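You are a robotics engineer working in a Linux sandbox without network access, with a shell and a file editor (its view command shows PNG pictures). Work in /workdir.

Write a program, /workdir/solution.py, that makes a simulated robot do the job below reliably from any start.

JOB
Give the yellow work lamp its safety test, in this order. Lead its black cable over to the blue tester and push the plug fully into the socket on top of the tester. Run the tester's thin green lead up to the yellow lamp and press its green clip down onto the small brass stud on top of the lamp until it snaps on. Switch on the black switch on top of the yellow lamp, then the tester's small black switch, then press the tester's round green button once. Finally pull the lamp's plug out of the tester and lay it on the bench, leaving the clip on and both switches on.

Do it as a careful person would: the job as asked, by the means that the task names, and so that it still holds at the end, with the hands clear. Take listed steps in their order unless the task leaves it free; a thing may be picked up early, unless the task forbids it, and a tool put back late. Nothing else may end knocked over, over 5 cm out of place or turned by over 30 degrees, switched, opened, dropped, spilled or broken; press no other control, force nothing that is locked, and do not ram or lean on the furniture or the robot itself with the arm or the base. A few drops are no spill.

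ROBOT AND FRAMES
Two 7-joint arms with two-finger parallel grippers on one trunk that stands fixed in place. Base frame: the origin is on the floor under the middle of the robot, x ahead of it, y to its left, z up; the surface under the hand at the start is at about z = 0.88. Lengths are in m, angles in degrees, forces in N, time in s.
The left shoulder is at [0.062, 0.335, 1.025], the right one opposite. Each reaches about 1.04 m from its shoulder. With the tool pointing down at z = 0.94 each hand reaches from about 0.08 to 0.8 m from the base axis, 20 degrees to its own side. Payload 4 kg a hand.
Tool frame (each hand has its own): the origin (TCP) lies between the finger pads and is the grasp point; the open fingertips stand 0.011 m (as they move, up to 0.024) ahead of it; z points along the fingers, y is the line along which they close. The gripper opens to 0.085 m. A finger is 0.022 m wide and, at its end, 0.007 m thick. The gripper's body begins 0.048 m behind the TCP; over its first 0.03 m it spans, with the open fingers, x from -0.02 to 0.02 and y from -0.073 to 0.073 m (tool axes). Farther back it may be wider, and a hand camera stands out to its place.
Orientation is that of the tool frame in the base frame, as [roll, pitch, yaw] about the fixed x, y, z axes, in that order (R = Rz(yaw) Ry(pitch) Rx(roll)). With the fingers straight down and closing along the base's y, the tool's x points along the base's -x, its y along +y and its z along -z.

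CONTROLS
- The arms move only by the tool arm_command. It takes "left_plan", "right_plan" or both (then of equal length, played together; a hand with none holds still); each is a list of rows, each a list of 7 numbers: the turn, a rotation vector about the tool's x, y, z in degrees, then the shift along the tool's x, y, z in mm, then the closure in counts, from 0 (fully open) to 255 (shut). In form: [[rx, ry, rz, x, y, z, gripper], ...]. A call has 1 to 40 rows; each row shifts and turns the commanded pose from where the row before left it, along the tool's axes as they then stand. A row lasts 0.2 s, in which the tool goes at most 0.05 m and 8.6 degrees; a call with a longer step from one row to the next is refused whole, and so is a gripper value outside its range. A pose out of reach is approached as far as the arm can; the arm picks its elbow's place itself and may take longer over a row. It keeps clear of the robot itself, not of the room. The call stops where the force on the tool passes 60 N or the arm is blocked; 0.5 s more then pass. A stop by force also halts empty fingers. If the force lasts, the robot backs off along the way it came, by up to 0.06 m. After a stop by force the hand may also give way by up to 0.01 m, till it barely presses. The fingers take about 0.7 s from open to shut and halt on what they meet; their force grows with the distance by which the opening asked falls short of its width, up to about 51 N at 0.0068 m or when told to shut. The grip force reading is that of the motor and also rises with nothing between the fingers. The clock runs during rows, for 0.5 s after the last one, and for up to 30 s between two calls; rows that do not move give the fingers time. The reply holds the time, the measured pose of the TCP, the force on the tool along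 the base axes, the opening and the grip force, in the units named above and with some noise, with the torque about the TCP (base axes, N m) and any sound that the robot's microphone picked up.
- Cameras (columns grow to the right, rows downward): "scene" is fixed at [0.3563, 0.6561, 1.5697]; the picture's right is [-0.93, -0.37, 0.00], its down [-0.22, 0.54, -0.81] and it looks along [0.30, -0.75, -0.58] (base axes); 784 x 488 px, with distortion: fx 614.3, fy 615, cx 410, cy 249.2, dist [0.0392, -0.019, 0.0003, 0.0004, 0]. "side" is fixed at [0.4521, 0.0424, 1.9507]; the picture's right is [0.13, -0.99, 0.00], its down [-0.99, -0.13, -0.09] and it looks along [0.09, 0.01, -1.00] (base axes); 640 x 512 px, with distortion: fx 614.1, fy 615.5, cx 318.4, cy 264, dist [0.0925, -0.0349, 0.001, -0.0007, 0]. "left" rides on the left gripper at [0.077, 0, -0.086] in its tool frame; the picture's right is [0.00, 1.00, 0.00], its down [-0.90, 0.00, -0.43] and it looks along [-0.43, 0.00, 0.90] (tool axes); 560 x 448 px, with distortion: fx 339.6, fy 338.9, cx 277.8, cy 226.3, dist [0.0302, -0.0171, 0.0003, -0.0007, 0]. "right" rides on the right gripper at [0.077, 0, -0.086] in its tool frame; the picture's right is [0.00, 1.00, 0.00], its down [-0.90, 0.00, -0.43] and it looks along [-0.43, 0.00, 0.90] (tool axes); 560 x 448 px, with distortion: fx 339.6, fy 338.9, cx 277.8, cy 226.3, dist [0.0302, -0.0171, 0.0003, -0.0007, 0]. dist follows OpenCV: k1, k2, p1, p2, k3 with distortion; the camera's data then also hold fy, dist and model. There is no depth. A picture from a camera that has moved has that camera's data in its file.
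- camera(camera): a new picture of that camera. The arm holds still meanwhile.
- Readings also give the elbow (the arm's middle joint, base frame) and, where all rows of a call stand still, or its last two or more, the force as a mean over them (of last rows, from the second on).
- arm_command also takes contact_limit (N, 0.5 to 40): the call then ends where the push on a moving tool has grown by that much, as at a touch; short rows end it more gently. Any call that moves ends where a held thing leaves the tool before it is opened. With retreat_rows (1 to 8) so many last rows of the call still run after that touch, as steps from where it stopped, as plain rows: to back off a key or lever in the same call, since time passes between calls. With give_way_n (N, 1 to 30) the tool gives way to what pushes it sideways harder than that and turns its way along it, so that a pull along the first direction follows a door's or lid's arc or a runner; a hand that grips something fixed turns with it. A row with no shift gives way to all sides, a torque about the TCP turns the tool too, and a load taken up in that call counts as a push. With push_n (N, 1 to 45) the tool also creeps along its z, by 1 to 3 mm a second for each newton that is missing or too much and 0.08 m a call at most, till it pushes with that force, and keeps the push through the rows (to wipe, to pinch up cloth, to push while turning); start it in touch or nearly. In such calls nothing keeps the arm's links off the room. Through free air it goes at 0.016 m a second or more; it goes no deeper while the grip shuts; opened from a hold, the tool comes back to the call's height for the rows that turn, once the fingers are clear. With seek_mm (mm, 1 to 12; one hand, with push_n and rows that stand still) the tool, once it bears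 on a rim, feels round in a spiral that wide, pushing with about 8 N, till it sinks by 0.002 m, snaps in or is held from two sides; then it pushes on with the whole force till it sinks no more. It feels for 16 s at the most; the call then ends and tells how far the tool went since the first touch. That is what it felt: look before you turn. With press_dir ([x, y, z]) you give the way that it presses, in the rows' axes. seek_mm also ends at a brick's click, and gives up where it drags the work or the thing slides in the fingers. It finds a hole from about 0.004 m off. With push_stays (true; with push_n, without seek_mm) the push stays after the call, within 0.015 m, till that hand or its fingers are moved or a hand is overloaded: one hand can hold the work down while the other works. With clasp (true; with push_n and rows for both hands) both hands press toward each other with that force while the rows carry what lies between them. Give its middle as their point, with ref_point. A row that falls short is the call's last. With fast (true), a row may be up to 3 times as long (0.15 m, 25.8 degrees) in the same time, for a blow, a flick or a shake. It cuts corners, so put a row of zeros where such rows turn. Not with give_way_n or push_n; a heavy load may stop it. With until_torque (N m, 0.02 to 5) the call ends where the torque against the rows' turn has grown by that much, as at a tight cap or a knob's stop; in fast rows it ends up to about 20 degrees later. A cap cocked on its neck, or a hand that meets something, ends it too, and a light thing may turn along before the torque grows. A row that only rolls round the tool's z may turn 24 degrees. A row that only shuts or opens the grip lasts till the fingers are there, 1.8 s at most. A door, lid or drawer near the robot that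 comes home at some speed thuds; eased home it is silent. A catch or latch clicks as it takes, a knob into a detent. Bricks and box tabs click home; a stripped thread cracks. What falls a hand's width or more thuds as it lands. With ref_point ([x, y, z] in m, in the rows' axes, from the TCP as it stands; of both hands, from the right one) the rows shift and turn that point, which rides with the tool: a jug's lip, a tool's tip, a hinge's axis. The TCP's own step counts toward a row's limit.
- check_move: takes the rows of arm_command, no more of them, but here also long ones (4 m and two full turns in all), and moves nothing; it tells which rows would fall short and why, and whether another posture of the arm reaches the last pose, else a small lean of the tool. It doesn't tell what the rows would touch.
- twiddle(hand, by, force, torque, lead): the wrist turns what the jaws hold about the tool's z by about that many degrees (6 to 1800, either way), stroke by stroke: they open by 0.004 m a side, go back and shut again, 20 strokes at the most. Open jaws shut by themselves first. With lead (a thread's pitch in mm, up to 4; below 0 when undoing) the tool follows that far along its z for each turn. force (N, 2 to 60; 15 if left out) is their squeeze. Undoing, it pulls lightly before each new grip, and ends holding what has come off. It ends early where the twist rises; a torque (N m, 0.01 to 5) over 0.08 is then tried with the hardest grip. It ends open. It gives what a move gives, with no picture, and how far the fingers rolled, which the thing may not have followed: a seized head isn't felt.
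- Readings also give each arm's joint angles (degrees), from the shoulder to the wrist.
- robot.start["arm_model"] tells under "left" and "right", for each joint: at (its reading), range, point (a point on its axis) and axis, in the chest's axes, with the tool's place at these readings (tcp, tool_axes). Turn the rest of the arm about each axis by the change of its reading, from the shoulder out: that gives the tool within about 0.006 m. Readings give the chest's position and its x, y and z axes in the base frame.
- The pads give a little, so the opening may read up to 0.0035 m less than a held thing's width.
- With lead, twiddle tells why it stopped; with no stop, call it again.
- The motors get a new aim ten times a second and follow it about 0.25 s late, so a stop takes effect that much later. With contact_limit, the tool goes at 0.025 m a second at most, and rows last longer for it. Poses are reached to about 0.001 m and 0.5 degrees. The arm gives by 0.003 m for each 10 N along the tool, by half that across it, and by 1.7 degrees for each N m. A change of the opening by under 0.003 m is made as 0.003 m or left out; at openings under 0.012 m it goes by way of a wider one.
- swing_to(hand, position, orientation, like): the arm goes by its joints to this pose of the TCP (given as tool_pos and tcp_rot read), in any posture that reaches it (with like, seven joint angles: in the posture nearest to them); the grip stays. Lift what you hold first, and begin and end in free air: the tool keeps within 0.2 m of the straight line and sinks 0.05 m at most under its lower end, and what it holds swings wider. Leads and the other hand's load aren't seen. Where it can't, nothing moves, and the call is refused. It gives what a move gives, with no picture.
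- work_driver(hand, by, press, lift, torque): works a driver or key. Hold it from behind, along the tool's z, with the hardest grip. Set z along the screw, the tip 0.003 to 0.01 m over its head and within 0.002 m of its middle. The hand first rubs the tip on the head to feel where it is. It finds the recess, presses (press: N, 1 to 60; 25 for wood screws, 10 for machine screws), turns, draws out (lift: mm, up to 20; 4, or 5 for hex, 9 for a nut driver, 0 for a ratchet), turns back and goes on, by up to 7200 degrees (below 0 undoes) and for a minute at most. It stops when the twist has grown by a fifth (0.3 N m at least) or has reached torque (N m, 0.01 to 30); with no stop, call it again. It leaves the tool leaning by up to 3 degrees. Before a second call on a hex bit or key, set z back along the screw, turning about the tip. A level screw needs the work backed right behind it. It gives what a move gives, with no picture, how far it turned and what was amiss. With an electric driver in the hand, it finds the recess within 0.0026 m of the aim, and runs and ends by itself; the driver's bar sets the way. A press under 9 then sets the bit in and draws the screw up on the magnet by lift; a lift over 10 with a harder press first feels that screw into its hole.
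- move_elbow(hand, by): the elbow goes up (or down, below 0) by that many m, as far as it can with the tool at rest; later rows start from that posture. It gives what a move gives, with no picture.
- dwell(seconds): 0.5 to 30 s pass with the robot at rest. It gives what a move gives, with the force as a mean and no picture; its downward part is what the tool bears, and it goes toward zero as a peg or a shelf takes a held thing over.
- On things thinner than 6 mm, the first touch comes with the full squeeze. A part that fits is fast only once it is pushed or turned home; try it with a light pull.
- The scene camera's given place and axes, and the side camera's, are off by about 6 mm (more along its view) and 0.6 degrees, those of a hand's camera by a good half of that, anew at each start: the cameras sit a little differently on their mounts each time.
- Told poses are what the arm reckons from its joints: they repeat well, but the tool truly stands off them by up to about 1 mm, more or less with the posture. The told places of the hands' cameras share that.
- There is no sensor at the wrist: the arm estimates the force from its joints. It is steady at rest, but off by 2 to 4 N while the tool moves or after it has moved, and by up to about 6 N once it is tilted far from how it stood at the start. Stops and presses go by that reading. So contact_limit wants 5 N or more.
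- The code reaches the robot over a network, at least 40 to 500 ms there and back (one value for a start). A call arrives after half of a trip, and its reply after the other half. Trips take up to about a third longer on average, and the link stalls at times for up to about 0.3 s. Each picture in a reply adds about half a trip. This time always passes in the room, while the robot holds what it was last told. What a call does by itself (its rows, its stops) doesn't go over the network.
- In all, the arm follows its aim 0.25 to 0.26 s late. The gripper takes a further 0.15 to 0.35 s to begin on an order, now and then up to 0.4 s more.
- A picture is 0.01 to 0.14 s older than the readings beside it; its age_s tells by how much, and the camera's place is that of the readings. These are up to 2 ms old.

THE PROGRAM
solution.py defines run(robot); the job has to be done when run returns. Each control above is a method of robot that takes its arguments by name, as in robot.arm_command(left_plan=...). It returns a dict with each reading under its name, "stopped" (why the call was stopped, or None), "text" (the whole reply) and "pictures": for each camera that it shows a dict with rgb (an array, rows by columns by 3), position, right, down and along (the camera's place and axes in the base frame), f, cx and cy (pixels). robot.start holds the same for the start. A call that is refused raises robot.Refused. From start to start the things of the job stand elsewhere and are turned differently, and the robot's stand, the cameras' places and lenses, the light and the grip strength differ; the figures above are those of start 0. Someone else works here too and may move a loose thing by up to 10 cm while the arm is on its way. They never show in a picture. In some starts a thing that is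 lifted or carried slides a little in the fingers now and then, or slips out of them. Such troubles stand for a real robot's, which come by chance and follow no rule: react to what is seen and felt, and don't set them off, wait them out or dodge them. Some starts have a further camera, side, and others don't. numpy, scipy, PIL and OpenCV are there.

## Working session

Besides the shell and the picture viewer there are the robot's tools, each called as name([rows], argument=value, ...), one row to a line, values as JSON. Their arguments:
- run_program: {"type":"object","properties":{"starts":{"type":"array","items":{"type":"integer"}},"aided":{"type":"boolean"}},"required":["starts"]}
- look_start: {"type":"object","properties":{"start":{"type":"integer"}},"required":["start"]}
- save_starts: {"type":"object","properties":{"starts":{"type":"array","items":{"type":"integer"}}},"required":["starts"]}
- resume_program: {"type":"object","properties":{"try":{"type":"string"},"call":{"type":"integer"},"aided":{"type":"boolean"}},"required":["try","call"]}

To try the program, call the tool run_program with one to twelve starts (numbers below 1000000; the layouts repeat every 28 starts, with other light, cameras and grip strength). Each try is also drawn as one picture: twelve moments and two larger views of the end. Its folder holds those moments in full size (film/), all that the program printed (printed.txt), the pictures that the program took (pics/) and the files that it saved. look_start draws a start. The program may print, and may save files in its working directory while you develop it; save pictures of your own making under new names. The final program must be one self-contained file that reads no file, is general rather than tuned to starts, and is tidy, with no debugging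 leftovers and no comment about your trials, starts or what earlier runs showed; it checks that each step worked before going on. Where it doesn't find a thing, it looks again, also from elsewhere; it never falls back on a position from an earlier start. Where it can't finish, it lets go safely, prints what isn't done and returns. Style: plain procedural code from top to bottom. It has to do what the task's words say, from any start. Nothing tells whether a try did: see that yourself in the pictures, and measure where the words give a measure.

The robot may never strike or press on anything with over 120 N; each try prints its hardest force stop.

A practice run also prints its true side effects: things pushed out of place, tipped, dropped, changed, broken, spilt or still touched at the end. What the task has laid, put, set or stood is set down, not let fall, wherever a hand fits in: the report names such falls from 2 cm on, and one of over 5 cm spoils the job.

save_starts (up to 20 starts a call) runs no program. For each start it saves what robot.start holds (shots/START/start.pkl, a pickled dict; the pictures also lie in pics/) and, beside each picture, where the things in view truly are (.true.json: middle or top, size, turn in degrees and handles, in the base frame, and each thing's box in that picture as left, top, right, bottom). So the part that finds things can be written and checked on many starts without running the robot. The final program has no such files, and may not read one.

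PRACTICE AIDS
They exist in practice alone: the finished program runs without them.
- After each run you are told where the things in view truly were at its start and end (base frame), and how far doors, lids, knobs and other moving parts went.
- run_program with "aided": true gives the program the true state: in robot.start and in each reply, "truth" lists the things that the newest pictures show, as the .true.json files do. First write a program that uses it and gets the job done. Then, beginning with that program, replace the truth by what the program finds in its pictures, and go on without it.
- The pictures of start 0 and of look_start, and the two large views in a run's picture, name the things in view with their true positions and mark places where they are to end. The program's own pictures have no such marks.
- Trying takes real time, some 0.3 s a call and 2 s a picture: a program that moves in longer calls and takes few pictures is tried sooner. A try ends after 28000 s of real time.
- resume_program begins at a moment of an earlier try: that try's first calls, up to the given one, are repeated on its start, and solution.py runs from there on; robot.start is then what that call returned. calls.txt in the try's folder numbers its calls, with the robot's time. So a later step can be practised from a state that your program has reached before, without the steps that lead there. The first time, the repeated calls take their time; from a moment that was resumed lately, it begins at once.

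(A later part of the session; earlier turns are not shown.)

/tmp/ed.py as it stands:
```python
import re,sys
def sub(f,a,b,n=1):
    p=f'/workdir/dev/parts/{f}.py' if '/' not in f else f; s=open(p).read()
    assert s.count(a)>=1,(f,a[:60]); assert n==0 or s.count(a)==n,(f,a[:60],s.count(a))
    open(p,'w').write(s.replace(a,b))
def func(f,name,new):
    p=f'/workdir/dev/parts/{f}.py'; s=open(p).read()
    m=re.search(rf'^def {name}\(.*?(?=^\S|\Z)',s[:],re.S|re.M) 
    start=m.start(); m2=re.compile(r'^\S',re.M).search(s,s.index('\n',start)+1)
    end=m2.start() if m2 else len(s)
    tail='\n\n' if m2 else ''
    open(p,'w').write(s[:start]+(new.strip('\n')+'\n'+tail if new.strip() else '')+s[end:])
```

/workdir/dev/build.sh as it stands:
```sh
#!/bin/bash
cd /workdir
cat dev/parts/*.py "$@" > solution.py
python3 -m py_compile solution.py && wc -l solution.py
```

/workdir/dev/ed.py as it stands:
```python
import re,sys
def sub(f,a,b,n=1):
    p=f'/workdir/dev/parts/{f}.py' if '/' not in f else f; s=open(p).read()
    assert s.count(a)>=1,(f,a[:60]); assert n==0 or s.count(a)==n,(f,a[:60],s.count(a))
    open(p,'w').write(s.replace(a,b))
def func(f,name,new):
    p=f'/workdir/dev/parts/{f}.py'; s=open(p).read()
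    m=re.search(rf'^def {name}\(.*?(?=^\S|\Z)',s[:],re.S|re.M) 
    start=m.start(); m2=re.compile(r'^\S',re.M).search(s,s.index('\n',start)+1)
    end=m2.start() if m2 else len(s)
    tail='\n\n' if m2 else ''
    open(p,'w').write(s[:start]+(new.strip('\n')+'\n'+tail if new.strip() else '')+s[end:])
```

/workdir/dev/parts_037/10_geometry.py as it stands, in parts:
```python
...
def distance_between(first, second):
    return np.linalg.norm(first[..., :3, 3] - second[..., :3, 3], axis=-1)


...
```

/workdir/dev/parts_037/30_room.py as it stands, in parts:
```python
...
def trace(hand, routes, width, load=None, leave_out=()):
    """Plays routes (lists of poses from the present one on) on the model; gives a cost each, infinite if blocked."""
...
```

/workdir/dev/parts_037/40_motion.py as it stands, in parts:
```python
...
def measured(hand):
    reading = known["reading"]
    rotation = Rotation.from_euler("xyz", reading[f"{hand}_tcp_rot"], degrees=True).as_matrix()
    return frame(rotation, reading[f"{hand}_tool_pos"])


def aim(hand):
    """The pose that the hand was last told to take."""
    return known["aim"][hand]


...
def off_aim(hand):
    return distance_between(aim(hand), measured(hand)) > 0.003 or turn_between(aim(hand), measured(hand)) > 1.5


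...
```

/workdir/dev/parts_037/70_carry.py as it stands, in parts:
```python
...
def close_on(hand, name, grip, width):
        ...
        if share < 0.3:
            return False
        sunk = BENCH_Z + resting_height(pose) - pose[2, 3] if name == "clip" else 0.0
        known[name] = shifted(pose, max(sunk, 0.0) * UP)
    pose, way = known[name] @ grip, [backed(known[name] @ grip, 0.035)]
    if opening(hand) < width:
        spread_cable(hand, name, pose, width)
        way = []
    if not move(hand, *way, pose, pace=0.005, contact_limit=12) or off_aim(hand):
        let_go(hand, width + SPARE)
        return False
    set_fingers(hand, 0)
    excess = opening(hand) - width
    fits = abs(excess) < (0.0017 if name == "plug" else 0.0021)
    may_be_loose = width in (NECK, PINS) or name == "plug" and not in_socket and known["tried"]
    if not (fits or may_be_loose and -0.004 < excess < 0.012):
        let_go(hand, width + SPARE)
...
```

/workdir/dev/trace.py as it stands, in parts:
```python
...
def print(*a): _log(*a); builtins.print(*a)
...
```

```bash
cd /workdir && cat dev/parts/20_arm* dev/parts/40_motion*; awk '/push_plug_home left/{f=1} f' runs/038_start345/trace.txt | cut -c1-260 | head -24
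```

```text
# ---------------------------------------------------------------- model of the arms

def arm_chain(hand, angles):
    """Tool poses, joint points and joint axes for a stack of joint angles."""
    model = known["model"][hand]
    count = len(angles)
    rotation, origin = np.tile(np.eye(3), (count, 1, 1)), np.tile(known["chest"], (count, 1))
    points, axes = np.empty((count, 7, 3)), np.empty((count, 7, 3))
    for joint in range(7):
        point, axis = np.array(model["point"][joint]), unit(model["axis"][joint])
        points[:, joint], axes[:, joint] = rotation @ point + origin, rotation @ axis
        angle = np.radians(angles[:, joint] - model["at"][joint])[:, None, None]
        skew = np.cross(np.eye(3), axis)
        rotation = rotation @ (np.eye(3) + np.sin(angle) * skew + (1 - np.cos(angle)) * (skew @ skew))
        origin = points[:, joint] - rotation @ point
    tool = np.tile(np.eye(4), (count, 1, 1))
    tool[:, :3, :3] = rotation @ unit(model["tool_axes"]).T
    tool[:, :3, 3] = rotation @ model["tcp"] + origin
    return tool, points, axes


def jacobian(tool, points, axes):
    return np.concatenate([np.cross(axes, tool[:, None, :3, 3] - points), axes], axis=2).transpose(0, 2, 1)


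def pose_error(tool, goal):
    spin = goal[:, :3, :3] @ tool[:, :3, :3].transpose(0, 2, 1)
    return np.hstack([goal[:, :3, 3] - tool[:, :3, 3], Rotation.from_matrix(spin).as_rotvec()])


def step_joints(hand, angles, goal, rounds):
    """Joint angles nearer to the goal poses by the least joint motion, as the arm chooses them."""
    for _ in range(rounds):
        tool, points, axes = arm_chain(hand, angles)
        slope = jacobian(tool, points, axes)
        pull = np.linalg.solve(slope @ slope.transpose(0, 2, 1) + 1e-4 * np.eye(6), pose_error(tool, goal)[..., None])
        change = np.degrees(slope.transpose(0, 2, 1) @ pull)[..., 0]
        angles = angles + change / np.maximum(1, np.abs(change).max(axis=1, keepdims=True) / 25)
    return angles


def elbow_up(hand, goal):
    """Joint angles for a stack of tool poses, with the elbow above the line from shoulder to wrist."""
    _, points, _ = arm_chain(hand, np.zeros((1, 7)))
    upper, fore = np.linalg.norm(points[0, 3] - points[0, 1]), np.linalg.norm(points[0, 5] - points[0, 3])
    line = goal[:, :3, 3] - WRIST_TO_TCP * goal[:, :3, 2] - points[0, 1]
    span = np.clip(np.linalg.norm(line, axis=1), 0.2, upper + fore - 0.004)
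    angles = np.zeros((len(goal), 7))
    angles[:, 0] = -bearing(line) if hand == "left" else bearing(line)
    angles[:, 1] = angle_between(line, UP) - np.degrees(np.arccos((upper**2 + span**2 - fore**2) / (2 * upper * span)))
    angles[:, 3] = 180 - np.degrees(np.arccos((upper**2 + fore**2 - span**2) / (2 * upper * fore)))
    angles[:, 5] = 45.0
    for _ in range(12):
        tool, points, axes = arm_chain(hand, angles)
        wrist = axes[:, 4:].transpose(0, 2, 1)
        normal = wrist.transpose(0, 2, 1) @ wrist + 0.02 * np.eye(3)
        change = np.degrees(np.linalg.solve(normal, wrist.transpose(0, 2, 1) @ pose_error(tool, goal)[:, 3:, None]))
        angles[:, 4:] += np.clip(change[..., 0], -35, 35)
    return step_joints(hand, angles, goal, 5)


def elbow_aside(points):
    """How far the elbow stands off the upright plane through shoulder and wrist."""
    return np.abs(np.sum((points[:, 3] - points[:, 1]) * unit(np.cross(points[:, 5] - points[:, 1], UP)), axis=1))


def tip_reach(width):
    """How far the fingertips stand ahead of the TCP at this opening."""
    return 0.024 - 0.013 * (width / OPEN) ** 2.3


def hand_balls(width):
    """Balls (x, y, z, radius) in the tool frame that cover the hand at this opening."""
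    tip, half = tip_reach(width), width / 2
    finger = [(x, half + 0.004, tip - back, 0.004) for x in (-0.007, 0.007) for back in (0.004, 0.016, 0.03)]
    finger += [(0, half + 0.013, tip - 0.036, 0.014), (0, 0.5 * half + 0.028, tip - 0.058, 0.02),
               (0, 0.25 * half + 0.042, -0.07, 0.021), (0.06, 0.027, -0.172, 0.034), (-0.048, 0.01, -0.1, 0.021)]
    body = [(0, 0, -0.075, 0.032), (0, 0, -0.11, 0.042), (0.083, 0, -0.098, 0.025), (-0.048, 0, -0.125, 0.027)]
    body += [(0, 0, z, 0.048) for z in (-0.15, -0.19, -0.23, -0.27)]
    return np.array(finger + [(x, -y, z, radius) for x, y, z, radius in finger] + body)


def arm_balls(tool, points, width, load=None):
    """Centres and radii of balls that cover hand, load and arm, for stacks of postures."""
    balls = hand_balls(width) if load is None else np.vstack([hand_balls(width), load])
    centres = [balls[:, :3] @ tool[:, :3, :3].transpose(0, 2, 1) + tool[:, None, :3, 3]]
    radii = [balls[:, 3]]
    upper_arm, forearm = (0.055, 0.05, 0.05, 0.05, 0.055, 0.07), (0.06, 0.047, 0.045, 0.05, 0.06)
    for first, last, sizes in ((1, 3, upper_arm), (3, 5, forearm)):
        share = np.linspace(0, 1, len(sizes) + 1)[1:, None]
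        centres.append(points[:, None, first] * (1 - share) + points[:, None, last] * share)
        radii.append(sizes)
    return np.concatenate(centres, axis=1), np.concatenate(radii)


# ---------------------------------------------------------------- moving the arms

def other_hand(hand):
    return HANDS[hand == "left"]


def shoulder(hand):
    return np.array(known["model"][hand]["point"][1]) + known["chest"]


def joints(hand):
    return np.array(known["reading"][f"{hand}_joint angles"], float)


def measured(hand):
    reading = known["reading"]
    rotation = Rotation.from_euler("xyz", reading[f"{hand}_tcp_rot"], degrees=True).as_matrix()
    return frame(rotation, reading[f"{hand}_tool_pos"])


def aim(hand):
    """The pose that the hand was last told to take."""
    return known["aim"][hand]


def force(hand):
    return np.array(known["reading"][f"{hand}_wrist_force"], float)


def opening(hand):
    return known["reading"][f"{hand}_width"]


def call(control, **arguments):
    """Uses one of the robot's controls and keeps the readings and the sounds of its reply."""
    reply = getattr(known["robot"], control)(**arguments)
    known["sounds"] += [line for line in reply["text"].splitlines() if line.startswith("heard")]
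    if control != "camera":
        known["reading"] = reply
    return reply


def listen():
    known["sounds"] = []


def heard(sound):
    """Whether there was such a sound since listening began."""
    return any(sound in line for line in known["sounds"])


def plan_of(hand, rows):
    return {f"{hand}_plan": [[float(value) for value in row] + [known["closure"][hand]] for row in rows]}


def send(hand, rows, **options):
    """Plays rows on one hand; tells whether they ran to their end."""
    for first in range(0, len(rows), 40):
        call("arm_command", **plan_of(hand, rows[first:first + 40]), **options)
        if known["reading"]["stopped"] or "push_n" in options:
            known["aim"][hand] = measured(hand)
            return not known["reading"]["stopped"]
    return True


def rows_along(start, poses, pace):
    rows = []
    for goal in poses:
        shift = goal[:3, 3] - start[:3, 3]
        spin = Rotation.from_matrix(start[:3, :3].T @ goal[:3, :3]).as_rotvec(degrees=True)
        count = int(max(np.linalg.norm(shift) / pace, np.linalg.norm(spin) / min(8.0, 300 * pace))) + 1
        for pose in between(start, goal, np.arange(count) / count):
            rows.append(np.r_[spin / count, 1000 * pose[:3, :3].T @ shift / count])
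        start = goal
    return rows


def move(hand, *poses, pace=0.035, **options):
    """Straight moves through these poses, at pace metres a row; tells whether nothing stopped them."""
    rows = rows_along(aim(hand), poses, pace)
    known["aim"][hand] = poses[-1]
    return send(hand, rows + [np.zeros(6)], **options)


def move_both(goals):
    """Straight moves of both hands at once, well above the bench."""
    rows = {hand: rows_along(aim(hand), [goals[hand]], 0.04) for hand in HANDS}
    count = max(map(len, rows.values())) + 1
    plans = [plan_of(hand, rows[hand] + [np.zeros(6)] * (count - len(rows[hand]))) for hand in HANDS]
    call("arm_command", **plans[0], **plans[1])
    known["aim"] = {hand: measured(hand) if known["reading"]["stopped"] else goals[hand] for hand in HANDS}


def off_aim(hand):
    return distance_between(aim(hand), measured(hand)) > 0.003 or turn_between(aim(hand), measured(hand)) > 1.5


def forget_strain(hand):
    """In free air: lets the arm catch up with its aim, or else makes the aim agree with the arm."""
    if off_aim(hand):
        send(hand, [np.zeros(6)] * 3)
    if off_aim(hand):
        known["aim"][hand] = measured(hand)


def settle_at(hand, goal, pace=0.015):
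    """Moves to a pose in free air and takes out what the arm misses it by."""
    move(hand, goal, pace=pace)
    for _ in range(2):
        if distance_between(goal, measured(hand)) < 0.0009 and turn_between(goal, measured(hand)) < 0.9:
            break
        move(hand, between(aim(hand), aim(hand) @ inverse(measured(hand)) @ goal, [0.75])[0])


def want_fingers(hand, width):
    """Sets the opening that the next rows ask for."""
    known["closure"][hand] = int(np.clip(round(255 * (1 - width / OPEN)), 0, 255))


def set_fingers(hand, width):
    want_fingers(hand, width)
    send(hand, [np.zeros(6)])


def press(hand, push, rows=7, **options):
    """Pushes straight down with this force."""
    down = -aim(hand)[2, :3]
    send(hand, [np.zeros(6)] * rows, push_n=push, press_dir=down.tolist(), **options)


def press_till_snap(hand, pushes):
    """Presses harder and harder till something snaps in, then eases off; tells whether it did."""
    for push in pushes:
        if not heard("snap"):
            press(hand, push)
    if not heard("snap") and force(hand)[2] > 38:
        send(hand, [np.r_[0, 0, 0, -aim(hand)[2, :3]]] * 5 + [np.zeros(6)] * 2)
    press(hand, 2, rows=5)
    return heard("snap")


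def raise_elbow(hand):
    ideal = arm_chain(hand, elbow_up(hand, aim(hand)[None]))[1][0, 3]
    elbow = np.array(known["reading"][f"{hand}_elbow"])
    if np.linalg.norm(ideal - elbow) > 0.06 and ideal[2] - elbow[2] > 0.005:
        try:
            call("move_elbow", hand=hand, by=float(ideal[2] - elbow[2]))
        except known["robot"].Refused:
            return


def travel(hand, goal, load=None, leave_out=(), pace=0.04, extra_cost=None):
    """Takes the hand to a pose by a way that is clear of everything known; tells whether it got there."""
    forget_strain(hand)
    width = max(opening(hand), OPEN * (1 - known["closure"][hand] / 255))
    for count, spread in ((40, 0.7), (200, 1.3), (400, 1.8)):
        routes = detours(hand, goal, count, spread)
        cost = trace(hand, routes, width, load, leave_out)
        if extra_cost:
            cost = cost + [extra_cost(route) for route in routes]
        if np.isfinite(cost.min()):
            if not move(hand, *routes[np.argmin(cost)], pace=pace):
                return False
            raise_elbow(hand)
            forget_strain(hand)
            if 0.003 < distance_between(goal, aim(hand)) < 0.03:
                move(hand, goal, pace=0.01)
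            return distance_between(goal, measured(hand)) < 0.008
    return False


def mirrored(hand, position, heading, tilt):
    """A pose of the left hand, or its mirror image for the right one."""
    side = 1 if hand == "left" else -1
    return tool_pose(np.array(position) * [1, side, 1], side * heading, tilt)


def rest_pose(hand):
    return mirrored(hand, (0.42, 0.36, 1.27), 0, 35)


def swing(hand, goal, angles):
    """Takes the hand to a pose by its joints, in the posture nearest to these angles, if the arm can."""
    orientation = Rotation.from_matrix(goal[:3, :3]).as_euler("xyz", degrees=True).tolist()
    try:
        call("swing_to", hand=hand, position=goal[:3, 3].tolist(), orientation=orientation, like=angles.tolist())
    except known["robot"].Refused:
        return
    known["aim"][hand] = measured(hand) if known["reading"]["stopped"] else goal


def swing_to_rest(hand):
    """Swings a hand that is well above the bench to its rest, in the posture with the elbow up."""
    swing(hand, rest_pose(hand), elbow_up(hand, rest_pose(hand)[None])[0])
    forget_strain(hand)


def swing_elbow_in(hand):
    """Swings the elbow inward with the tool at rest; that shares an upward pull out among the shoulder's joints."""
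    goal, angles = aim(hand), joints(hand)[None]
    upright = elbow_up(hand, goal[None])[0]
    for _ in range(6):
        for _ in range(4):
            free = np.linalg.svd(jacobian(*arm_chain(hand, angles))[0])[2][-1]
            angles = step_joints(hand, angles + 6 * np.sign(free[0]) * free, goal[None], 2)
        if joints(hand)[0] - upright[0] > 41 or clearance(hand, angles, opening(hand))[0] < 0.005:
            break
        swing(hand, goal, angles[0])
    forget_strain(hand)


def park(hand):
    """Takes an empty hand back to its rest."""
    goal = rest_pose(hand)
    if (distance_between(aim(hand), goal) > 0.01 or turn_between(aim(hand), goal) > 3) and not travel(hand, goal):
        return False
    if np.abs(joints(hand) - elbow_up(hand, goal[None])[0]).max() > 20:
        swing_to_rest(hand)
    return True
  95.5    push_plug_home left
  98.6      #37 arm_c L 15 {'contact_limit': 8} [638.6, -195.1, 1012.5] [179.7, -40.1, 0.1] q [53, 53, -3, 43, 39, 64, -66] F [-0.4, 5.0, -0.7] w 0.0359 ['stopped in row 11 (left hand): the force on the tool changed']
 101.0      #38 arm_c L 7 {'push_n': 25} [638.0, -194.5, 1003.9] [179.0, -41.0, 0.8] q [53, 52, -2, 46, 40, 61, -68] F [-6.8, 10.4, 21.2] w 0.0359 
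 103.8      #39 arm_c L 7 {'push_n': 45} [638.3, -194.8, 999.1] [179.0, -41.6, 0.6] q [54, 52, -1, 48, 40, 59, -69] F [-2.8, 5.4, 0.8] w 0.0359 ['heard: snap', 'stopped in row 7 (left hand): the arm was blocked (hand on s']
 105.8      #40 arm_c L 5 {'push_n': 2} [638.3, -194.8, 999.1] [179.0, -41.5, 0.6] q [54, 52, -1, 48, 40, 59, -69] F [-3.1, 5.5, 1.1] w 0.0359 
 107.8      #41 arm_c L 1  [638.3, -194.9, 999.1] [179.0, -41.4, 0.7] q [54, 52, -1, 48, 40, 59, -69] F [0.7, 2.3, -0.8] w 0.0517 
 110.0      #42 arm_c L 6  [609.2, -194.8, 1047.3] [178.8, -41.6, 0.8] q [56, 48, -2, 48, 39, 64, -68] F [0.6, 2.8, -0.6] w 0.0517 
 110.0    push_plug_home -> True
 110.0  insert_plug -> True cpu 4.3
 110.0  #43 pic left
 110.0  #44 pic right
 110.0  WINDING 105
 110.0  socket_is_filled (v43,v44) -> True
Done: plug the lamp into the tester
 116.5  #45 arm_c R 15  [419.9, -359.9, 1270.4] [-179.7, -35.3, -0.3] q [-21, -16, -6, 88, -10, 73, 14] F [-0.9, -1.6, -0.7] w 0.0853 
 116.5  travel right [[420.0, -360.0, 1270.0] [180.0, -35.0, 0.0]] -> True cpu 0.5
 116.5  check_lamp left
 121.7    #46 arm_c L 16  [459.1, 350.6, 1161.1] [179.8, -20.1, 0.1] q [8, -3, 11, 92, -1, 71, 4] F [-0.7, 0.0, 0.6] w 0.0517 
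 121.7    travel left [[458.3, 350.2, 1163.6] [180.0, -20.0, 0.0]] None -> True cpu 0.6
 121.7    #47 pic left
 121.7    fit (v47) [[501.7, 350.2, 879.9] [-0.0, 0.0, 1.6]] (8,5,3..4) -> ([[501.7, 350.2, 879.9] [-0.0, 0.0, 1.6]],0.000)
 121.7    fit (v47) [[501.7, 350.2, 879.9] [-0.0, 0.0, 1.6]] -> ([[515.4, 331.0, 879.9] [0.0, 0.0, -6.7]],0.152)
 121.7    find_lamp (v47)
 121.7      likely_places (v47) yellow (1.045) -> ([[520.0, 320.0, 1045.0] [0.0, 0.0, 160.0]])
```

```bash
cd /workdir && cat > dev/aimerr.py <<'E'
import re,sys,glob,numpy as np
for run in sorted(sum((glob.glob(a) for a in sys.argv[1:]),[])):
    last={}; errs=[]
    for l in open(run+'/trace.txt'):
        m=re.search(r'#\d+ \w+ ([LR]) \d+ (?:\{.*?\})? ?\[([-\d., ]+)\]',l)
        if m: last[m[1]]=np.array(eval(m[2]))
        m=re.search(r'travel (left|right) \[\[([-\d., ]+)\].*-> True',l)
        if m and m[1][0].upper() in last: errs.append((m[1][0],np.linalg.norm(np.array(eval(m[2]))-last[m[1][0].upper()])))
    print(run[5:], ' '.join(f'{h}{e:.1f}' for h,e in errs))
E
python3 dev/aimerr.py 'runs/038*'
```

```text
038_start336 l0.8 l0.9 l1.4 l1.0 r0.5 r0.8 l0.9 l0.9 l1.3 l0.8 l0.7 l1.4 l1.6 l2.8 r2.2 r1.5 r1.1 r1.0 r1.2 r1.5 r0.9 r1.5 r2.9 l2.5 l1.9
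038_start337 l0.2 l0.8 l0.8 l0.6 r0.5 r0.8 l0.3 l1.6 l1.6 l1.1 l2.1 l0.8 l0.6 r2.6 r1.7 l1.1 l1.5 r1.7 r2.1 r0.9 r1.0 r1.3 r1.7 r1.0 r1.8 r0.6 l1.3 l0.7
038_start338 l1.1 l1.5 l1.4 r1.5 r0.9 l0.8 r1.0 l1.1 l0.9 l1.0 l0.9 l1.3 l0.7 l1.8 l1.7 r0.8 r0.2 r1.2 r0.7 r0.9 r0.4 r0.9 r1.3 r1.4 l2.3 l2.1
038_start341 r0.6 r0.7 r0.3 r1.1 l0.4 r0.6 l0.5 l0.2 l0.7 l0.8 l0.7 l0.7 l1.3 l1.4 r1.8 r1.4 r1.6 r0.7 r0.9 r1.1 r0.4 r1.5 r2.5 l0.7 l1.0
038_start342 l0.7 l1.0 l0.9 l0.5 r0.2 r2.0 l0.7 l1.1 l1.6 l2.1 l0.9 l0.8 l2.8 l2.7 r1.7 r1.6 r1.6 r0.5 r1.1 r1.5 r0.6 r0.8 r1.2 l2.6 l2.6
038_start343 l0.4 l0.6 l0.9 l0.8 r0.2 r0.7 l1.8 l1.1 l1.1 l1.6 l2.0 l1.5 l1.6 l1.7 r2.4 r2.2 r1.2 r0.6 r0.9 r0.9 r1.6 r2.0 l2.0 l1.9
038_start344 l0.4 l0.4 l0.9 l0.9 r0.3 r0.4 l1.8 l2.0 l1.3 l1.7 l1.6 l1.5 l1.7 l2.0 l1.4 l1.4 r1.5 r1.2 r1.4 r0.5 r0.9 r0.7 r1.0 r0.5 r1.1 l0.4 l0.4
038_start345 l0.3 l0.4 l0.8 l0.7 r0.5 r0.4 l2.7 l2.7 l2.9 l2.6 l2.4 l1.7 l2.3 l2.1 l3.0 l2.4 l1.2 l0.8 r2.6 r0.6 r0.7 r0.3 r1.1 r0.8 r0.6 r1.4 r2.2 l1.4 l0.6
038_start349 r0.5 r1.0 r0.3 l1.6 l0.6 r0.9 r0.6 l0.7 l1.1 l1.2 l0.6 l0.1 l0.2 r0.5 r1.3 l0.8 l2.7 r0.2 r0.2 r1.2 r1.0 r0.8 r0.6 r0.2 r0.9 r1.2 l1.0 l0.6
038_start350 r1.0 r0.6 r1.0 r1.1 l0.6 r2.2 l0.8 l0.8 l0.9 l0.7 l1.8 l1.3 l0.8 l1.2 r0.8 r1.4 r1.3 r0.5 r0.4 r0.6 r1.0 r1.1 r2.5 l0.7 l0.8
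038_start352 l0.7 l0.5 l0.2 l0.3 r0.8 r1.6 l1.3 l2.9 l2.5 l2.8 l2.9 l1.5 l1.8 r0.5 l0.8 r0.5 r1.6 r0.9 r1.5 r0.8 r1.8 r0.8 r1.1 r0.6 r1.0 r2.6 r1.3 l2.3 l0.7
038_start353 l0.4 l0.3 l0.6 l0.8 r0.2 l0.9 r0.6 r1.8 l0.2 l0.4 l0.4 l1.0 l0.8 l0.2 l1.4 l0.9 r2.8 r2.5 r2.0 r1.2 r0.5 r1.3 r0.9 r1.0 r1.2 l1.0 l0.6
```

```bash
cd /workdir && grep -n "off_aim" dev/parts/* && python3 - <<'E'
import sys; sys.path.insert(0,'dev')
from ed import *
sub('40_motion','''def off_aim(hand):
    return distance_between(aim(hand), measured(hand)) > 0.003 or turn_between''','''def off_aim(hand, slack=0.0018):
    return distance_between(aim(hand), measured(hand)) > slack or turn_between''')
sub('40_motion','if 0.003 < distance_between(goal, aim(hand)) < 0.03:','if 0.001 < distance_between(goal, aim(hand)) < 0.03:')
sub('70_carry','contact_limit=12) or off_aim(hand):','contact_limit=12) or off_aim(hand, 0.003):')
E
dev/build.sh dev/trace.py; diff -r dev/parts dev/parts_037
```

```text
dev/parts/40_motion.py:96:def off_aim(hand):
dev/parts/40_motion.py:102:    if off_aim(hand):
dev/parts/40_motion.py:104:    if off_aim(hand):
dev/parts/70_carry.py:290:    if not move(hand, *way, pose, pace=0.005, contact_limit=12) or off_aim(hand):
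2186 solution.py
diff -r dev/parts/40_motion.py dev/parts_037/40_motion.py
96,97c96,97
< def off_aim(hand, slack=0.0018):
<     return distance_between(aim(hand), measured(hand)) > slack or turn_between(aim(hand), measured(hand)) > 1.5
---
> def off_aim(hand):
>     return distance_between(aim(hand), measured(hand)) > 0.003 or turn_between(aim(hand), measured(hand)) > 1.5
168c168
<             if 0.001 < distance_between(goal, aim(hand)) < 0.03:
---
>             if 0.003 < distance_between(goal, aim(hand)) < 0.03:
diff -r dev/parts/70_carry.py dev/parts_037/70_carry.py
290c290
<     if not move(hand, *way, pose, pace=0.005, contact_limit=12) or off_aim(hand, 0.003):
---
>     if not move(hand, *way, pose, pace=0.005, contact_limit=12) or off_aim(hand):
```

run_program(starts=[354,357,359,361,355,383,339,346,348,360,362,363])

```text
start 354: the program ran to its end; ended at 282 s after 133 calls; force stops 0; side effects: none; picture: runs/039_start354/film.png
truly, at the start (base frame, m): yellow task lamp plug middle [0.904, -0.046, 0.902], turned 156.0 degrees; test outlet on top of the appliance tester middle [0.65, -0.195, 0.958], turned 90.0 degrees; yellow task lamp middle [0.55, 0.278, 0.967], turned 0.0 degrees; yellow task lamp switch middle [0.55, 0.273, 1.06], turned to -0.0 degrees (shut 0.0, open 60.0); appliance tester power switch middle [0.615, -0.035, 0.95], turned to -0.0 degrees (shut 0.0, open 60.0); appliance tester test button middle [0.62, -0.09, 0.944], slid to -0.0 (shut 0.0, open 0.004); voltage pen switch middle [0.467, -0.333, 0.908], turned to -0.0 degrees (shut 0.0, open 60.0); voltage pen middle [0.457, -0.385, 0.891], turned 170.0 degrees; heat gun dial middle [0.555, -0.6, 1.095], turned to 0.0 degrees (shut 0.0, open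 120.0); earth test lead middle [0.509, -0.034, 0.883]; electrician bench second drawer middle [0.576, -0.312, 0.762], slid to 0.0 (shut 0.0, open 0.34); white flex offcut middle [0.432, 0.025, 0.883]
truly, at the end (base frame, m): yellow task lamp plug middle [0.852, -0.086, 0.903], turned 119.0 degrees; test outlet on top of the appliance tester middle [0.65, -0.195, 0.958], turned 90.0 degrees; yellow task lamp middle [0.55, 0.278, 0.967], turned -1.0 degrees; yellow task lamp switch middle [0.55, 0.283, 1.06], turned to 60.0 degrees (shut 0.0, open 60.0); appliance tester power switch middle [0.625, -0.035, 0.95], turned to 60.0 degrees (shut 0.0, open 60.0); appliance tester test button middle [0.62, -0.09, 0.944], slid to -0.0 (shut 0.0, open 0.004); green earth clip middle [0.59, 0.277, 1.071], turned -31.0 degrees; heat gun dial middle [0.555, -0.6, 1.095], turned to 0.0 degrees (shut 0.0, open 120.0); red task lamp switch middle [0.695, 0.43, 1.06], turned to -0.0 degrees (shut 0.0, open 60.0); voltage pen switch middle [0.467, -0.333, 0.908], turned to -0.0 degrees (shut 0.0, open 60.0); voltage pen middle [0.457, -0.385, 0.891], turned 170.0 degrees; red task lamp middle [0.7, 0.43, 0.967], turned -90.0 degrees; earth test lead middle [0.466, 0.125, 0.912]; box of cable clips middle [0.797, -0.442, 1.472], turned -92.0 degrees; cross screwdriver middle [0.803, -0.25, 1.465], turned -92.0 degrees
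truly, parts that move: yellow task lamp switch turns from 0 (shut) to 60 (open) degrees: -0 at the start, -0 to 60 on the way, 60 at the end; appliance tester power switch turns from 0 (shut) to 60 (open) degrees: -0 at the start, -0 to 60 on the way, 60 at the end; appliance tester test button slides from 0 (shut) to 4 (open) mm: -0 at the start, -0 to 3.5 on the way, -0 at the end; voltage pen switch turns from 0 (shut) to 60 (open) degrees: -0 at the start, -0 to -0 on the way, -0 at the end; heat gun dial turns from 0 (shut) to 120 (open) degrees: 0 at the start, 0 to 0 on the way, 0 at the end; electrician bench second drawer slides from 0 (shut) to 340 (open) mm: 0 at the start, 0 to 0 on the way, 0 at the end; red task lamp switch turns from 0 (shut) to 60 (open) degrees: -0 at the start, -0 to -0 on the way, -0 at the end; electrician bench first drawer slides from 0 (shut) to 340 (open) mm: 0 at the start, 0 to 0 on the way, 0 at the end
Done: find the tester and the lamp
Done: plug the lamp into the tester
Done: snap the clip onto the stud
Done: switch the lamp on
Done: switch the tester on
Done: press the test button
Done: unplug the lamp and lay the plug on the bench
Done: see that the clip and both switches are still on

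start 357: the program ran to its end; ended at 282 s after 135 calls; force stops 0; side effects: none; picture: runs/039_start357/film.png
truly, at the start (base frame, m): yellow task lamp plug middle [0.813, -0.071, 0.902], turned 161.0 degrees; test outlet on top of the appliance tester middle [0.55, -0.195, 0.958], turned 90.0 degrees; yellow task lamp middle [0.409, 0.338, 0.967], turned 9.0 degrees; yellow task lamp switch middle [0.41, 0.333, 1.06], turned to -0.0 degrees (shut 0.0, open 60.0); appliance tester power switch middle [0.515, -0.035, 0.95], turned to -0.0 degrees (shut 0.0, open 60.0); appliance tester test button middle [0.52, -0.09, 0.944], slid to -0.0 (shut 0.0, open 0.004); voltage pen switch middle [0.367, -0.333, 0.908], turned to -0.0 degrees (shut 0.0, open 60.0); voltage pen middle [0.357, -0.385, 0.891], turned 170.0 degrees; electrician bench second drawer middle [0.476, -0.312, 0.762], slid to 0.0 (shut 0.0, open 0.34); earth test lead middle [0.409, -0.034, 0.883]; heat gun lead middle [0.712, -0.528, 1.041]; green earth clip middle [0.47, 0.12, 0.897], turned -90.0 degrees; red task lamp switch middle [0.595, 0.43, 1.06], turned to -0.0 degrees (shut 0.0, open 60.0); ceiling rose middle [0.71, 0.21, 1.467], turned -88.0 degrees; white flex offcut middle [0.332, 0.025, 0.883]; ceiling rose middle [0.71, 0.31, 1.467], turned -89.0 degrees
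truly, at the end (base frame, m): yellow task lamp plug middle [0.721, -0.108, 0.902], turned 101.0 degrees; test outlet on top of the appliance tester middle [0.55, -0.195, 0.958], turned 90.0 degrees; yellow task lamp middle [0.415, 0.317, 0.967], turned -6.0 degrees; yellow task lamp switch middle [0.416, 0.322, 1.06], turned to 60.0 degrees (shut 0.0, open 60.0); appliance tester power switch middle [0.525, -0.035, 0.95], turned to 60.0 degrees (shut 0.0, open 60.0); appliance tester test button middle [0.52, -0.09, 0.944], slid to -0.0 (shut 0.0, open 0.004); green earth clip middle [0.455, 0.313, 1.071], turned -30.0 degrees; red task lamp switch middle [0.595, 0.43, 1.06], turned to -0.0 degrees (shut 0.0, open 60.0); heat gun dial middle [0.455, -0.6, 1.095], turned to 0.0 degrees (shut 0.0, open 120.0); ceiling rose middle [0.71, 0.41, 1.467], turned -89.0 degrees; ceiling rose middle [0.71, 0.31, 1.467], turned -89.0 degrees; red task lamp middle [0.6, 0.43, 0.967], turned -90.0 degrees; voltage pen switch middle [0.367, -0.333, 0.908], turned to -0.0 degrees (shut 0.0, open 60.0); ceiling rose middle [0.71, 0.21, 1.467], turned -88.0 degrees; voltage pen middle [0.357, -0.385, 0.891], turned 170.0 degrees; heat gun lead middle [0.712, -0.528, 1.041]
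truly, parts that move: yellow task lamp switch turns from 0 (shut) to 60 (open) degrees: -0 at the start, -0 to 60 on the way, 60 at the end; appliance tester power switch turns from 0 (shut) to 60 (open) degrees: -0 at the start, -0 to 60 on the way, 60 at the end; appliance tester test button slides from 0 (shut) to 4 (open) mm: -0 at the start, -0 to 3.6 on the way, -0 at the end; voltage pen switch turns from 0 (shut) to 60 (open) degrees: -0 at the start, -0 to -0 on the way, -0 at the end; electrician bench second drawer slides from 0 (shut) to 340 (open) mm: 0 at the start, 0 to 0 on the way, 0 at the end; red task lamp switch turns from 0 (shut) to 60 (open) degrees: -0 at the start, -0 to -0 on the way, -0 at the end; heat gun dial turns from 0 (shut) to 120 (open) degrees: 0 at the start, 0 to 0 on the way, 0 at the end; electrician bench first drawer slides from 0 (shut) to 340 (open) mm: 0 at the start, 0 to 0 on the way, 0 at the end
Done: find the tester and the lamp
Done: plug the lamp into the tester
Done: snap the clip onto the stud
Done: switch the lamp on
Done: switch the tester on
Done: press the test button
Done: unplug the lamp and lay the plug on the bench
Done: see that the clip and both switches are still on

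start 359: the program ran to its end; ended at 300 s after 136 calls; force stops 0; side effects: none; picture: runs/039_start359/film.png
truly, at the start (base frame, m): yellow task lamp plug middle [0.782, -0.098, 0.902], turned -144.0 degrees; test outlet on top of the appliance tester middle [0.6, -0.195, 0.958], turned 90.0 degrees; yellow task lamp middle [0.477, 0.39, 0.967], turned 109.0 degrees; yellow task lamp switch middle [0.482, 0.392, 1.06], turned to -0.0 degrees (shut 0.0, open 60.0); appliance tester power switch middle [0.565, -0.035, 0.95], turned to -0.0 degrees (shut 0.0, open 60.0); appliance tester test button middle [0.57, -0.09, 0.944], slid to -0.0 (shut 0.0, open 0.004); voltage pen switch middle [0.417, -0.333, 0.908], turned to -0.0 degrees (shut 0.0, open 60.0); voltage pen middle [0.407, -0.385, 0.891], turned 170.0 degrees; heat gun dial middle [0.505, -0.6, 1.095], turned to 0.0 degrees (shut 0.0, open 120.0); earth test lead middle [0.459, -0.034, 0.883]; electrician bench second drawer middle [0.526, -0.312, 0.762], slid to 0.0 (shut 0.0, open 0.34); white flex offcut middle [0.382, 0.025, 0.883]; green earth clip middle [0.52, 0.12, 0.897], turned -90.0 degrees; heat gun lead middle [0.762, -0.528, 1.041]; yellow task lamp lead middle [0.523, 0.129, 0.89]
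truly, at the end (base frame, m): yellow task lamp plug middle [0.76, -0.027, 0.901], turned -97.0 degrees; test outlet on top of the appliance tester middle [0.6, -0.195, 0.958], turned 90.0 degrees; yellow task lamp middle [0.477, 0.39, 0.967], turned 109.0 degrees; yellow task lamp switch middle [0.472, 0.389, 1.06], turned to 59.4 degrees (shut 0.0, open 60.0); appliance tester power switch middle [0.575, -0.035, 0.95], turned to 60.0 degrees (shut 0.0, open 60.0); appliance tester test button middle [0.57, -0.09, 0.944], slid to -0.0 (shut 0.0, open 0.004); green earth clip middle [0.464, 0.428, 1.071], turned -51.0 degrees; heat gun dial middle [0.505, -0.6, 1.095], turned to 0.0 degrees (shut 0.0, open 120.0); red task lamp switch middle [0.645, 0.43, 1.06], turned to -0.0 degrees (shut 0.0, open 60.0); voltage pen switch middle [0.417, -0.333, 0.908], turned to -0.0 degrees (shut 0.0, open 60.0); voltage pen middle [0.407, -0.385, 0.891], turned 170.0 degrees; red task lamp middle [0.65, 0.43, 0.967], turned -90.0 degrees; ceiling rose middle [0.76, 0.41, 1.467], turned -89.0 degrees; ceiling rose middle [0.76, 0.31, 1.467], turned -89.0 degrees; earth test lead middle [0.447, 0.168, 0.916]; cross screwdriver middle [0.753, -0.25, 1.465], turned -92.0 degrees
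truly, parts that move: yellow task lamp switch turns from 0 (shut) to 60 (open) degrees: -0 at the start, -0 to 59.4 on the way, 59.4 at the end; appliance tester power switch turns from 0 (shut) to 60 (open) degrees: -0 at the start, -0 to 60 on the way, 60 at the end; appliance tester test button slides from 0 (shut) to 4 (open) mm: -0 at the start, -0 to 3.6 on the way, -0 at the end; voltage pen switch turns from 0 (shut) to 60 (open) degrees: -0 at the start, -0 to -0 on the way, -0 at the end; heat gun dial turns from 0 (shut) to 120 (open) degrees: 0 at the start, 0 to 0 on the way, 0 at the end; electrician bench second drawer slides from 0 (shut) to 340 (open) mm: 0 at the start, 0 to 0 on the way, 0 at the end; red task lamp switch turns from 0 (shut) to 60 (open) degrees: -0 at the start, -0 to -0 on the way, -0 at the end; electrician bench first drawer slides from 0 (shut) to 340 (open) mm: 0 at the start, 0 to 0 on the way, 0 at the end
Done: find the tester and the lamp
Done: plug the lamp into the tester
Done: snap the clip onto the stud
Done: switch the lamp on
Done: switch the tester on
Done: press the test button
Done: unplug the lamp and lay the plug on the bench
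Done: see that the clip and both switches are still on

start 361: the program ran to its end; ended at 360 s after 149 calls; force stops 0; side effects: none; picture: runs/039_start361/film.png
truly, at the start (base frame, m): yellow task lamp plug middle [0.9, -0.088, 0.902], turned -109.0 degrees; test outlet on top of the appliance tester middle [0.65, -0.245, 0.958], turned 90.0 degrees; yellow task lamp middle [0.526, 0.259, 0.967], turned 91.0 degrees; yellow task lamp switch middle [0.531, 0.259, 1.06], turned to -0.0 degrees (shut 0.0, open 60.0); appliance tester power switch middle [0.615, -0.085, 0.95], turned to -0.0 degrees (shut 0.0, open 60.0); appliance tester test button middle [0.62, -0.14, 0.944], slid to -0.0 (shut 0.0, open 0.004); voltage pen switch middle [0.467, -0.383, 0.908], turned to -0.0 degrees (shut 0.0, open 60.0); voltage pen middle [0.457, -0.435, 0.891], turned 170.0 degrees; heat gun dial middle [0.555, -0.65, 1.095], turned to 0.0 degrees (shut 0.0, open 120.0); earth test lead middle [0.509, -0.084, 0.883]; white flex offcut middle [0.432, -0.025, 0.883]; electrician bench second drawer middle [0.576, -0.362, 0.762], slid to 0.0 (shut 0.0, open 0.34)
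truly, at the end (base frame, m): yellow task lamp plug middle [0.779, -0.142, 0.898], turned -69.0 degrees; test outlet on top of the appliance tester middle [0.65, -0.245, 0.958], turned 90.0 degrees; yellow task lamp middle [0.526, 0.259, 0.967], turned 91.0 degrees; yellow task lamp switch middle [0.521, 0.259, 1.06], turned to 60.0 degrees (shut 0.0, open 60.0); appliance tester power switch middle [0.625, -0.085, 0.95], turned to 60.0 degrees (shut 0.0, open 60.0); appliance tester test button middle [0.62, -0.14, 0.944], slid to -0.0 (shut 0.0, open 0.004); green earth clip middle [0.525, 0.299, 1.071], turned -47.0 degrees; red task lamp switch middle [0.695, 0.38, 1.06], turned to -0.0 degrees (shut 0.0, open 60.0); heat gun dial middle [0.555, -0.65, 1.095], turned to 0.0 degrees (shut 0.0, open 120.0); voltage pen switch middle [0.467, -0.383, 0.908], turned to -0.0 degrees (shut 0.0, open 60.0); voltage pen middle [0.457, -0.435, 0.891], turned 170.0 degrees; red task lamp middle [0.7, 0.38, 0.967], turned -90.0 degrees; ceiling rose middle [0.81, 0.36, 1.467], turned -89.0 degrees; ceiling rose middle [0.81, 0.26, 1.467], turned -89.0 degrees
truly, parts that move: yellow task lamp switch turns from 0 (shut) to 60 (open) degrees: -0 at the start, -0 to 60 on the way, 60 at the end; appliance tester power switch turns from 0 (shut) to 60 (open) degrees: -0 at the start, -0 to 60 on the way, 60 at the end; appliance tester test button slides from 0 (shut) to 4 (open) mm: -0 at the start, -0 to 3.5 on the way, -0 at the end; voltage pen switch turns from 0 (shut) to 60 (open) degrees: -0 at the start, -0 to -0 on the way, -0 at the end; heat gun dial turns from 0 (shut) to 120 (open) degrees: 0 at the start, 0 to 0 on the way, 0 at the end; electrician bench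 second drawer slides from 0 (shut) to 340 (open) mm: 0 at the start, 0 to 0 on the way, 0 at the end; red task lamp switch turns from 0 (shut) to 60 (open) degrees: -0 at the start, -0 to -0 on the way, -0 at the end; electrician bench first drawer slides from 0 (shut) to 340 (open) mm: 0 at the start, 0 to 0 on the way, 0 at the end
Done: find the tester and the lamp
Done: plug the lamp into the tester
Done: snap the clip onto the stud
Done: switch the lamp on
Done: switch the tester on
Done: press the test button
Done: unplug the lamp and lay the plug on the bench
Done: see that the clip and both switches are still on

start 355: the program ran to its end; ended at 532 s after 248 calls; force stops 0; side effects: none; picture: runs/039_start355/film.png
truly, at the start (base frame, m): yellow task lamp plug middle [0.792, 0.241, 0.902], turned 73.0 degrees; test outlet on top of the appliance tester middle [0.55, -0.195, 0.958], turned 90.0 degrees; yellow task lamp middle [0.746, 0.103, 0.967], turned -162.0 degrees; yellow task lamp switch middle [0.744, 0.108, 1.06], turned to -0.0 degrees (shut 0.0, open 60.0); appliance tester power switch middle [0.515, -0.035, 0.95], turned to -0.0 degrees (shut 0.0, open 60.0); appliance tester test button middle [0.52, -0.09, 0.944], slid to -0.0 (shut 0.0, open 0.004); voltage pen switch middle [0.367, -0.333, 0.908], turned to -0.0 degrees (shut 0.0, open 60.0); voltage pen middle [0.357, -0.385, 0.891], turned 170.0 degrees; heat gun dial middle [0.455, -0.6, 1.095], turned to 0.0 degrees (shut 0.0, open 120.0); electrician bench second drawer middle [0.476, -0.312, 0.762], slid to 0.0 (shut 0.0, open 0.34); earth test lead middle [0.409, -0.034, 0.883]; heat gun lead middle [0.712, -0.528, 1.041]; green earth clip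 middle [0.47, 0.12, 0.897], turned -90.0 degrees; ceiling rose middle [0.71, 0.21, 1.467], turned -88.0 degrees; white flex offcut middle [0.332, 0.025, 0.883]; red task lamp switch middle [0.595, 0.43, 1.06], turned to -0.0 degrees (shut 0.0, open 60.0)
truly, at the end (base frame, m): yellow task lamp plug middle [0.692, -0.12, 0.901], turned 156.0 degrees; test outlet on top of the appliance tester middle [0.55, -0.195, 0.958], turned 90.0 degrees; yellow task lamp middle [0.742, 0.091, 0.967], turned -154.0 degrees; yellow task lamp switch middle [0.744, 0.087, 1.06], turned to 60.0 degrees (shut 0.0, open 60.0); appliance tester power switch middle [0.525, -0.035, 0.95], turned to 60.0 degrees (shut 0.0, open 60.0); appliance tester test button middle [0.52, -0.09, 0.944], slid to -0.0 (shut 0.0, open 0.004); red task lamp switch middle [0.595, 0.43, 1.06], turned to -0.0 degrees (shut 0.0, open 60.0); heat gun dial middle [0.455, -0.6, 1.095], turned to 0.0 degrees (shut 0.0, open 120.0); ceiling rose middle [0.71, 0.41, 1.467], turned -89.0 degrees; ceiling rose middle [0.71, 0.31, 1.467], turned -89.0 degrees; red task lamp middle [0.6, 0.43, 0.967], turned -90.0 degrees; voltage pen switch middle [0.367, -0.333, 0.908], turned to -0.0 degrees (shut 0.0, open 60.0); ceiling rose middle [0.71, 0.21, 1.467], turned -88.0 degrees; voltage pen middle [0.357, -0.385, 0.891], turned 170.0 degrees; heat gun lead middle [0.712, -0.528, 1.041]; ceiling rose middle [0.808, 0.41, 1.467], turned -88.0 degrees
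truly, parts that move: yellow task lamp switch turns from 0 (shut) to 60 (open) degrees: -0 at the start, -0 to 60 on the way, 60 at the end; appliance tester power switch turns from 0 (shut) to 60 (open) degrees: -0 at the start, -0 to 60 on the way, 60 at the end; appliance tester test button slides from 0 (shut) to 4 (open) mm: -0 at the start, -0 to 3.6 on the way, -0 at the end; voltage pen switch turns from 0 (shut) to 60 (open) degrees: -0 at the start, -0 to -0 on the way, -0 at the end; heat gun dial turns from 0 (shut) to 120 (open) degrees: 0 at the start, 0 to 0 on the way, 0 at the end; electrician bench second drawer slides from 0 (shut) to 340 (open) mm: 0 at the start, 0 to 0 on the way, 0 at the end; red task lamp switch turns from 0 (shut) to 60 (open) degrees: -0 at the start, -0 to -0 on the way, -0 at the end; electrician bench first drawer slides from 0 (shut) to 340 (open) mm: 0 at the start, 0 to 0 on the way, 0 at the end
Done: find the tester and the lamp
Done: plug the lamp into the tester
Done: snap the clip onto the stud
Done: switch the lamp on
Done: switch the tester on
Done: press the test button
Done: unplug the lamp and lay the plug on the bench
Done: see that the clip and both switches are still on

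start 383: the program ran to its end; ended at 595 s after 245 calls; force stops 0; side effects: none; picture: runs/039_start383/film.png
truly, at the start (base frame, m): yellow task lamp plug middle [0.792, 0.241, 0.902], turned 73.0 degrees; test outlet on top of the appliance tester middle [0.55, -0.195, 0.958], turned 90.0 degrees; yellow task lamp middle [0.746, 0.103, 0.967], turned -162.0 degrees; yellow task lamp switch middle [0.744, 0.108, 1.06], turned to -0.0 degrees (shut 0.0, open 60.0); appliance tester power switch middle [0.515, -0.035, 0.95], turned to -0.0 degrees (shut 0.0, open 60.0); appliance tester test button middle [0.52, -0.09, 0.944], slid to -0.0 (shut 0.0, open 0.004); red task lamp switch middle [0.595, 0.43, 1.06], turned to -0.0 degrees (shut 0.0, open 60.0); red task lamp middle [0.6, 0.43, 0.967], turned -90.0 degrees; green earth clip middle [0.47, 0.12, 0.897], turned -90.0 degrees; white flex offcut middle [0.332, 0.025, 0.883]; electrician bench first drawer middle [0.476, 0.209, 0.762], slid to 0.0 (shut 0.0, open 0.34); voltage pen switch middle [0.367, -0.333, 0.908], turned to -0.0 degrees (shut 0.0, open 60.0); cross screwdriver middle [0.703, -0.25, 1.465], turned -92.0 degrees; earth test lead middle [0.409, -0.034, 0.883]; hank of earth sleeving middle [0.717, -0.045, 1.461], turned -90.0 degrees; red task lamp lead middle [0.747, 0.368, 0.899]
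truly, at the end (base frame, m): yellow task lamp plug middle [0.663, -0.101, 0.902], turned 157.0 degrees; test outlet on top of the appliance tester middle [0.55, -0.195, 0.958], turned 90.0 degrees; yellow task lamp middle [0.741, 0.092, 0.967], turned -154.0 degrees; yellow task lamp switch middle [0.743, 0.088, 1.06], turned to 60.0 degrees (shut 0.0, open 60.0); appliance tester power switch middle [0.525, -0.035, 0.95], turned to 60.0 degrees (shut 0.0, open 60.0); appliance tester test button middle [0.52, -0.09, 0.944], slid to -0.0 (shut 0.0, open 0.004); red task lamp switch middle [0.595, 0.43, 1.06], turned to -0.0 degrees (shut 0.0, open 60.0); heat gun dial middle [0.455, -0.6, 1.095], turned to 0.0 degrees (shut 0.0, open 120.0); ceiling rose middle [0.71, 0.41, 1.467], turned -89.0 degrees; ceiling rose middle [0.71, 0.31, 1.467], turned -89.0 degrees; red task lamp middle [0.6, 0.43, 0.967], turned -90.0 degrees; cross screwdriver middle [0.703, -0.25, 1.465], turned -92.0 degrees; voltage pen switch middle [0.367, -0.333, 0.908], turned to -0.0 degrees (shut 0.0, open 60.0); ceiling rose middle [0.71, 0.21, 1.467], turned -88.0 degrees; voltage pen middle [0.357, -0.385, 0.891], turned 170.0 degrees; heat gun lead middle [0.712, -0.528, 1.041]
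truly, parts that move: yellow task lamp switch turns from 0 (shut) to 60 (open) degrees: -0 at the start, -0 to 60 on the way, 60 at the end; appliance tester power switch turns from 0 (shut) to 60 (open) degrees: -0 at the start, -0 to 60 on the way, 60 at the end; appliance tester test button slides from 0 (shut) to 4 (open) mm: -0 at the start, -0 to 3.6 on the way, -0 at the end; red task lamp switch turns from 0 (shut) to 60 (open) degrees: -0 at the start, -0 to -0 on the way, -0 at the end; electrician bench first drawer slides from 0 (shut) to 340 (open) mm: 0 at the start, 0 to 0 on the way, 0 at the end; voltage pen switch turns from 0 (shut) to 60 (open) degrees: -0 at the start, -0 to -0 on the way, -0 at the end; heat gun dial turns from 0 (shut) to 120 (open) degrees: 0 at the start, 0 to 0 on the way, 0 at the end; electrician bench second drawer slides from 0 (shut) to 340 (open) mm: 0 at the start, 0 to 0 on the way, 0 at the end
Done: find the tester and the lamp
Done: plug the lamp into the tester
Done: snap the clip onto the stud
Done: switch the lamp on
Done: switch the tester on
Done: press the test button
Done: unplug the lamp and lay the plug on the bench
Done: see that the clip and both switches are still on

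start 339: the program ran to its end; ended at 320 s after 147 calls; force stops 0; side effects: none; picture: runs/039_start339/film.png
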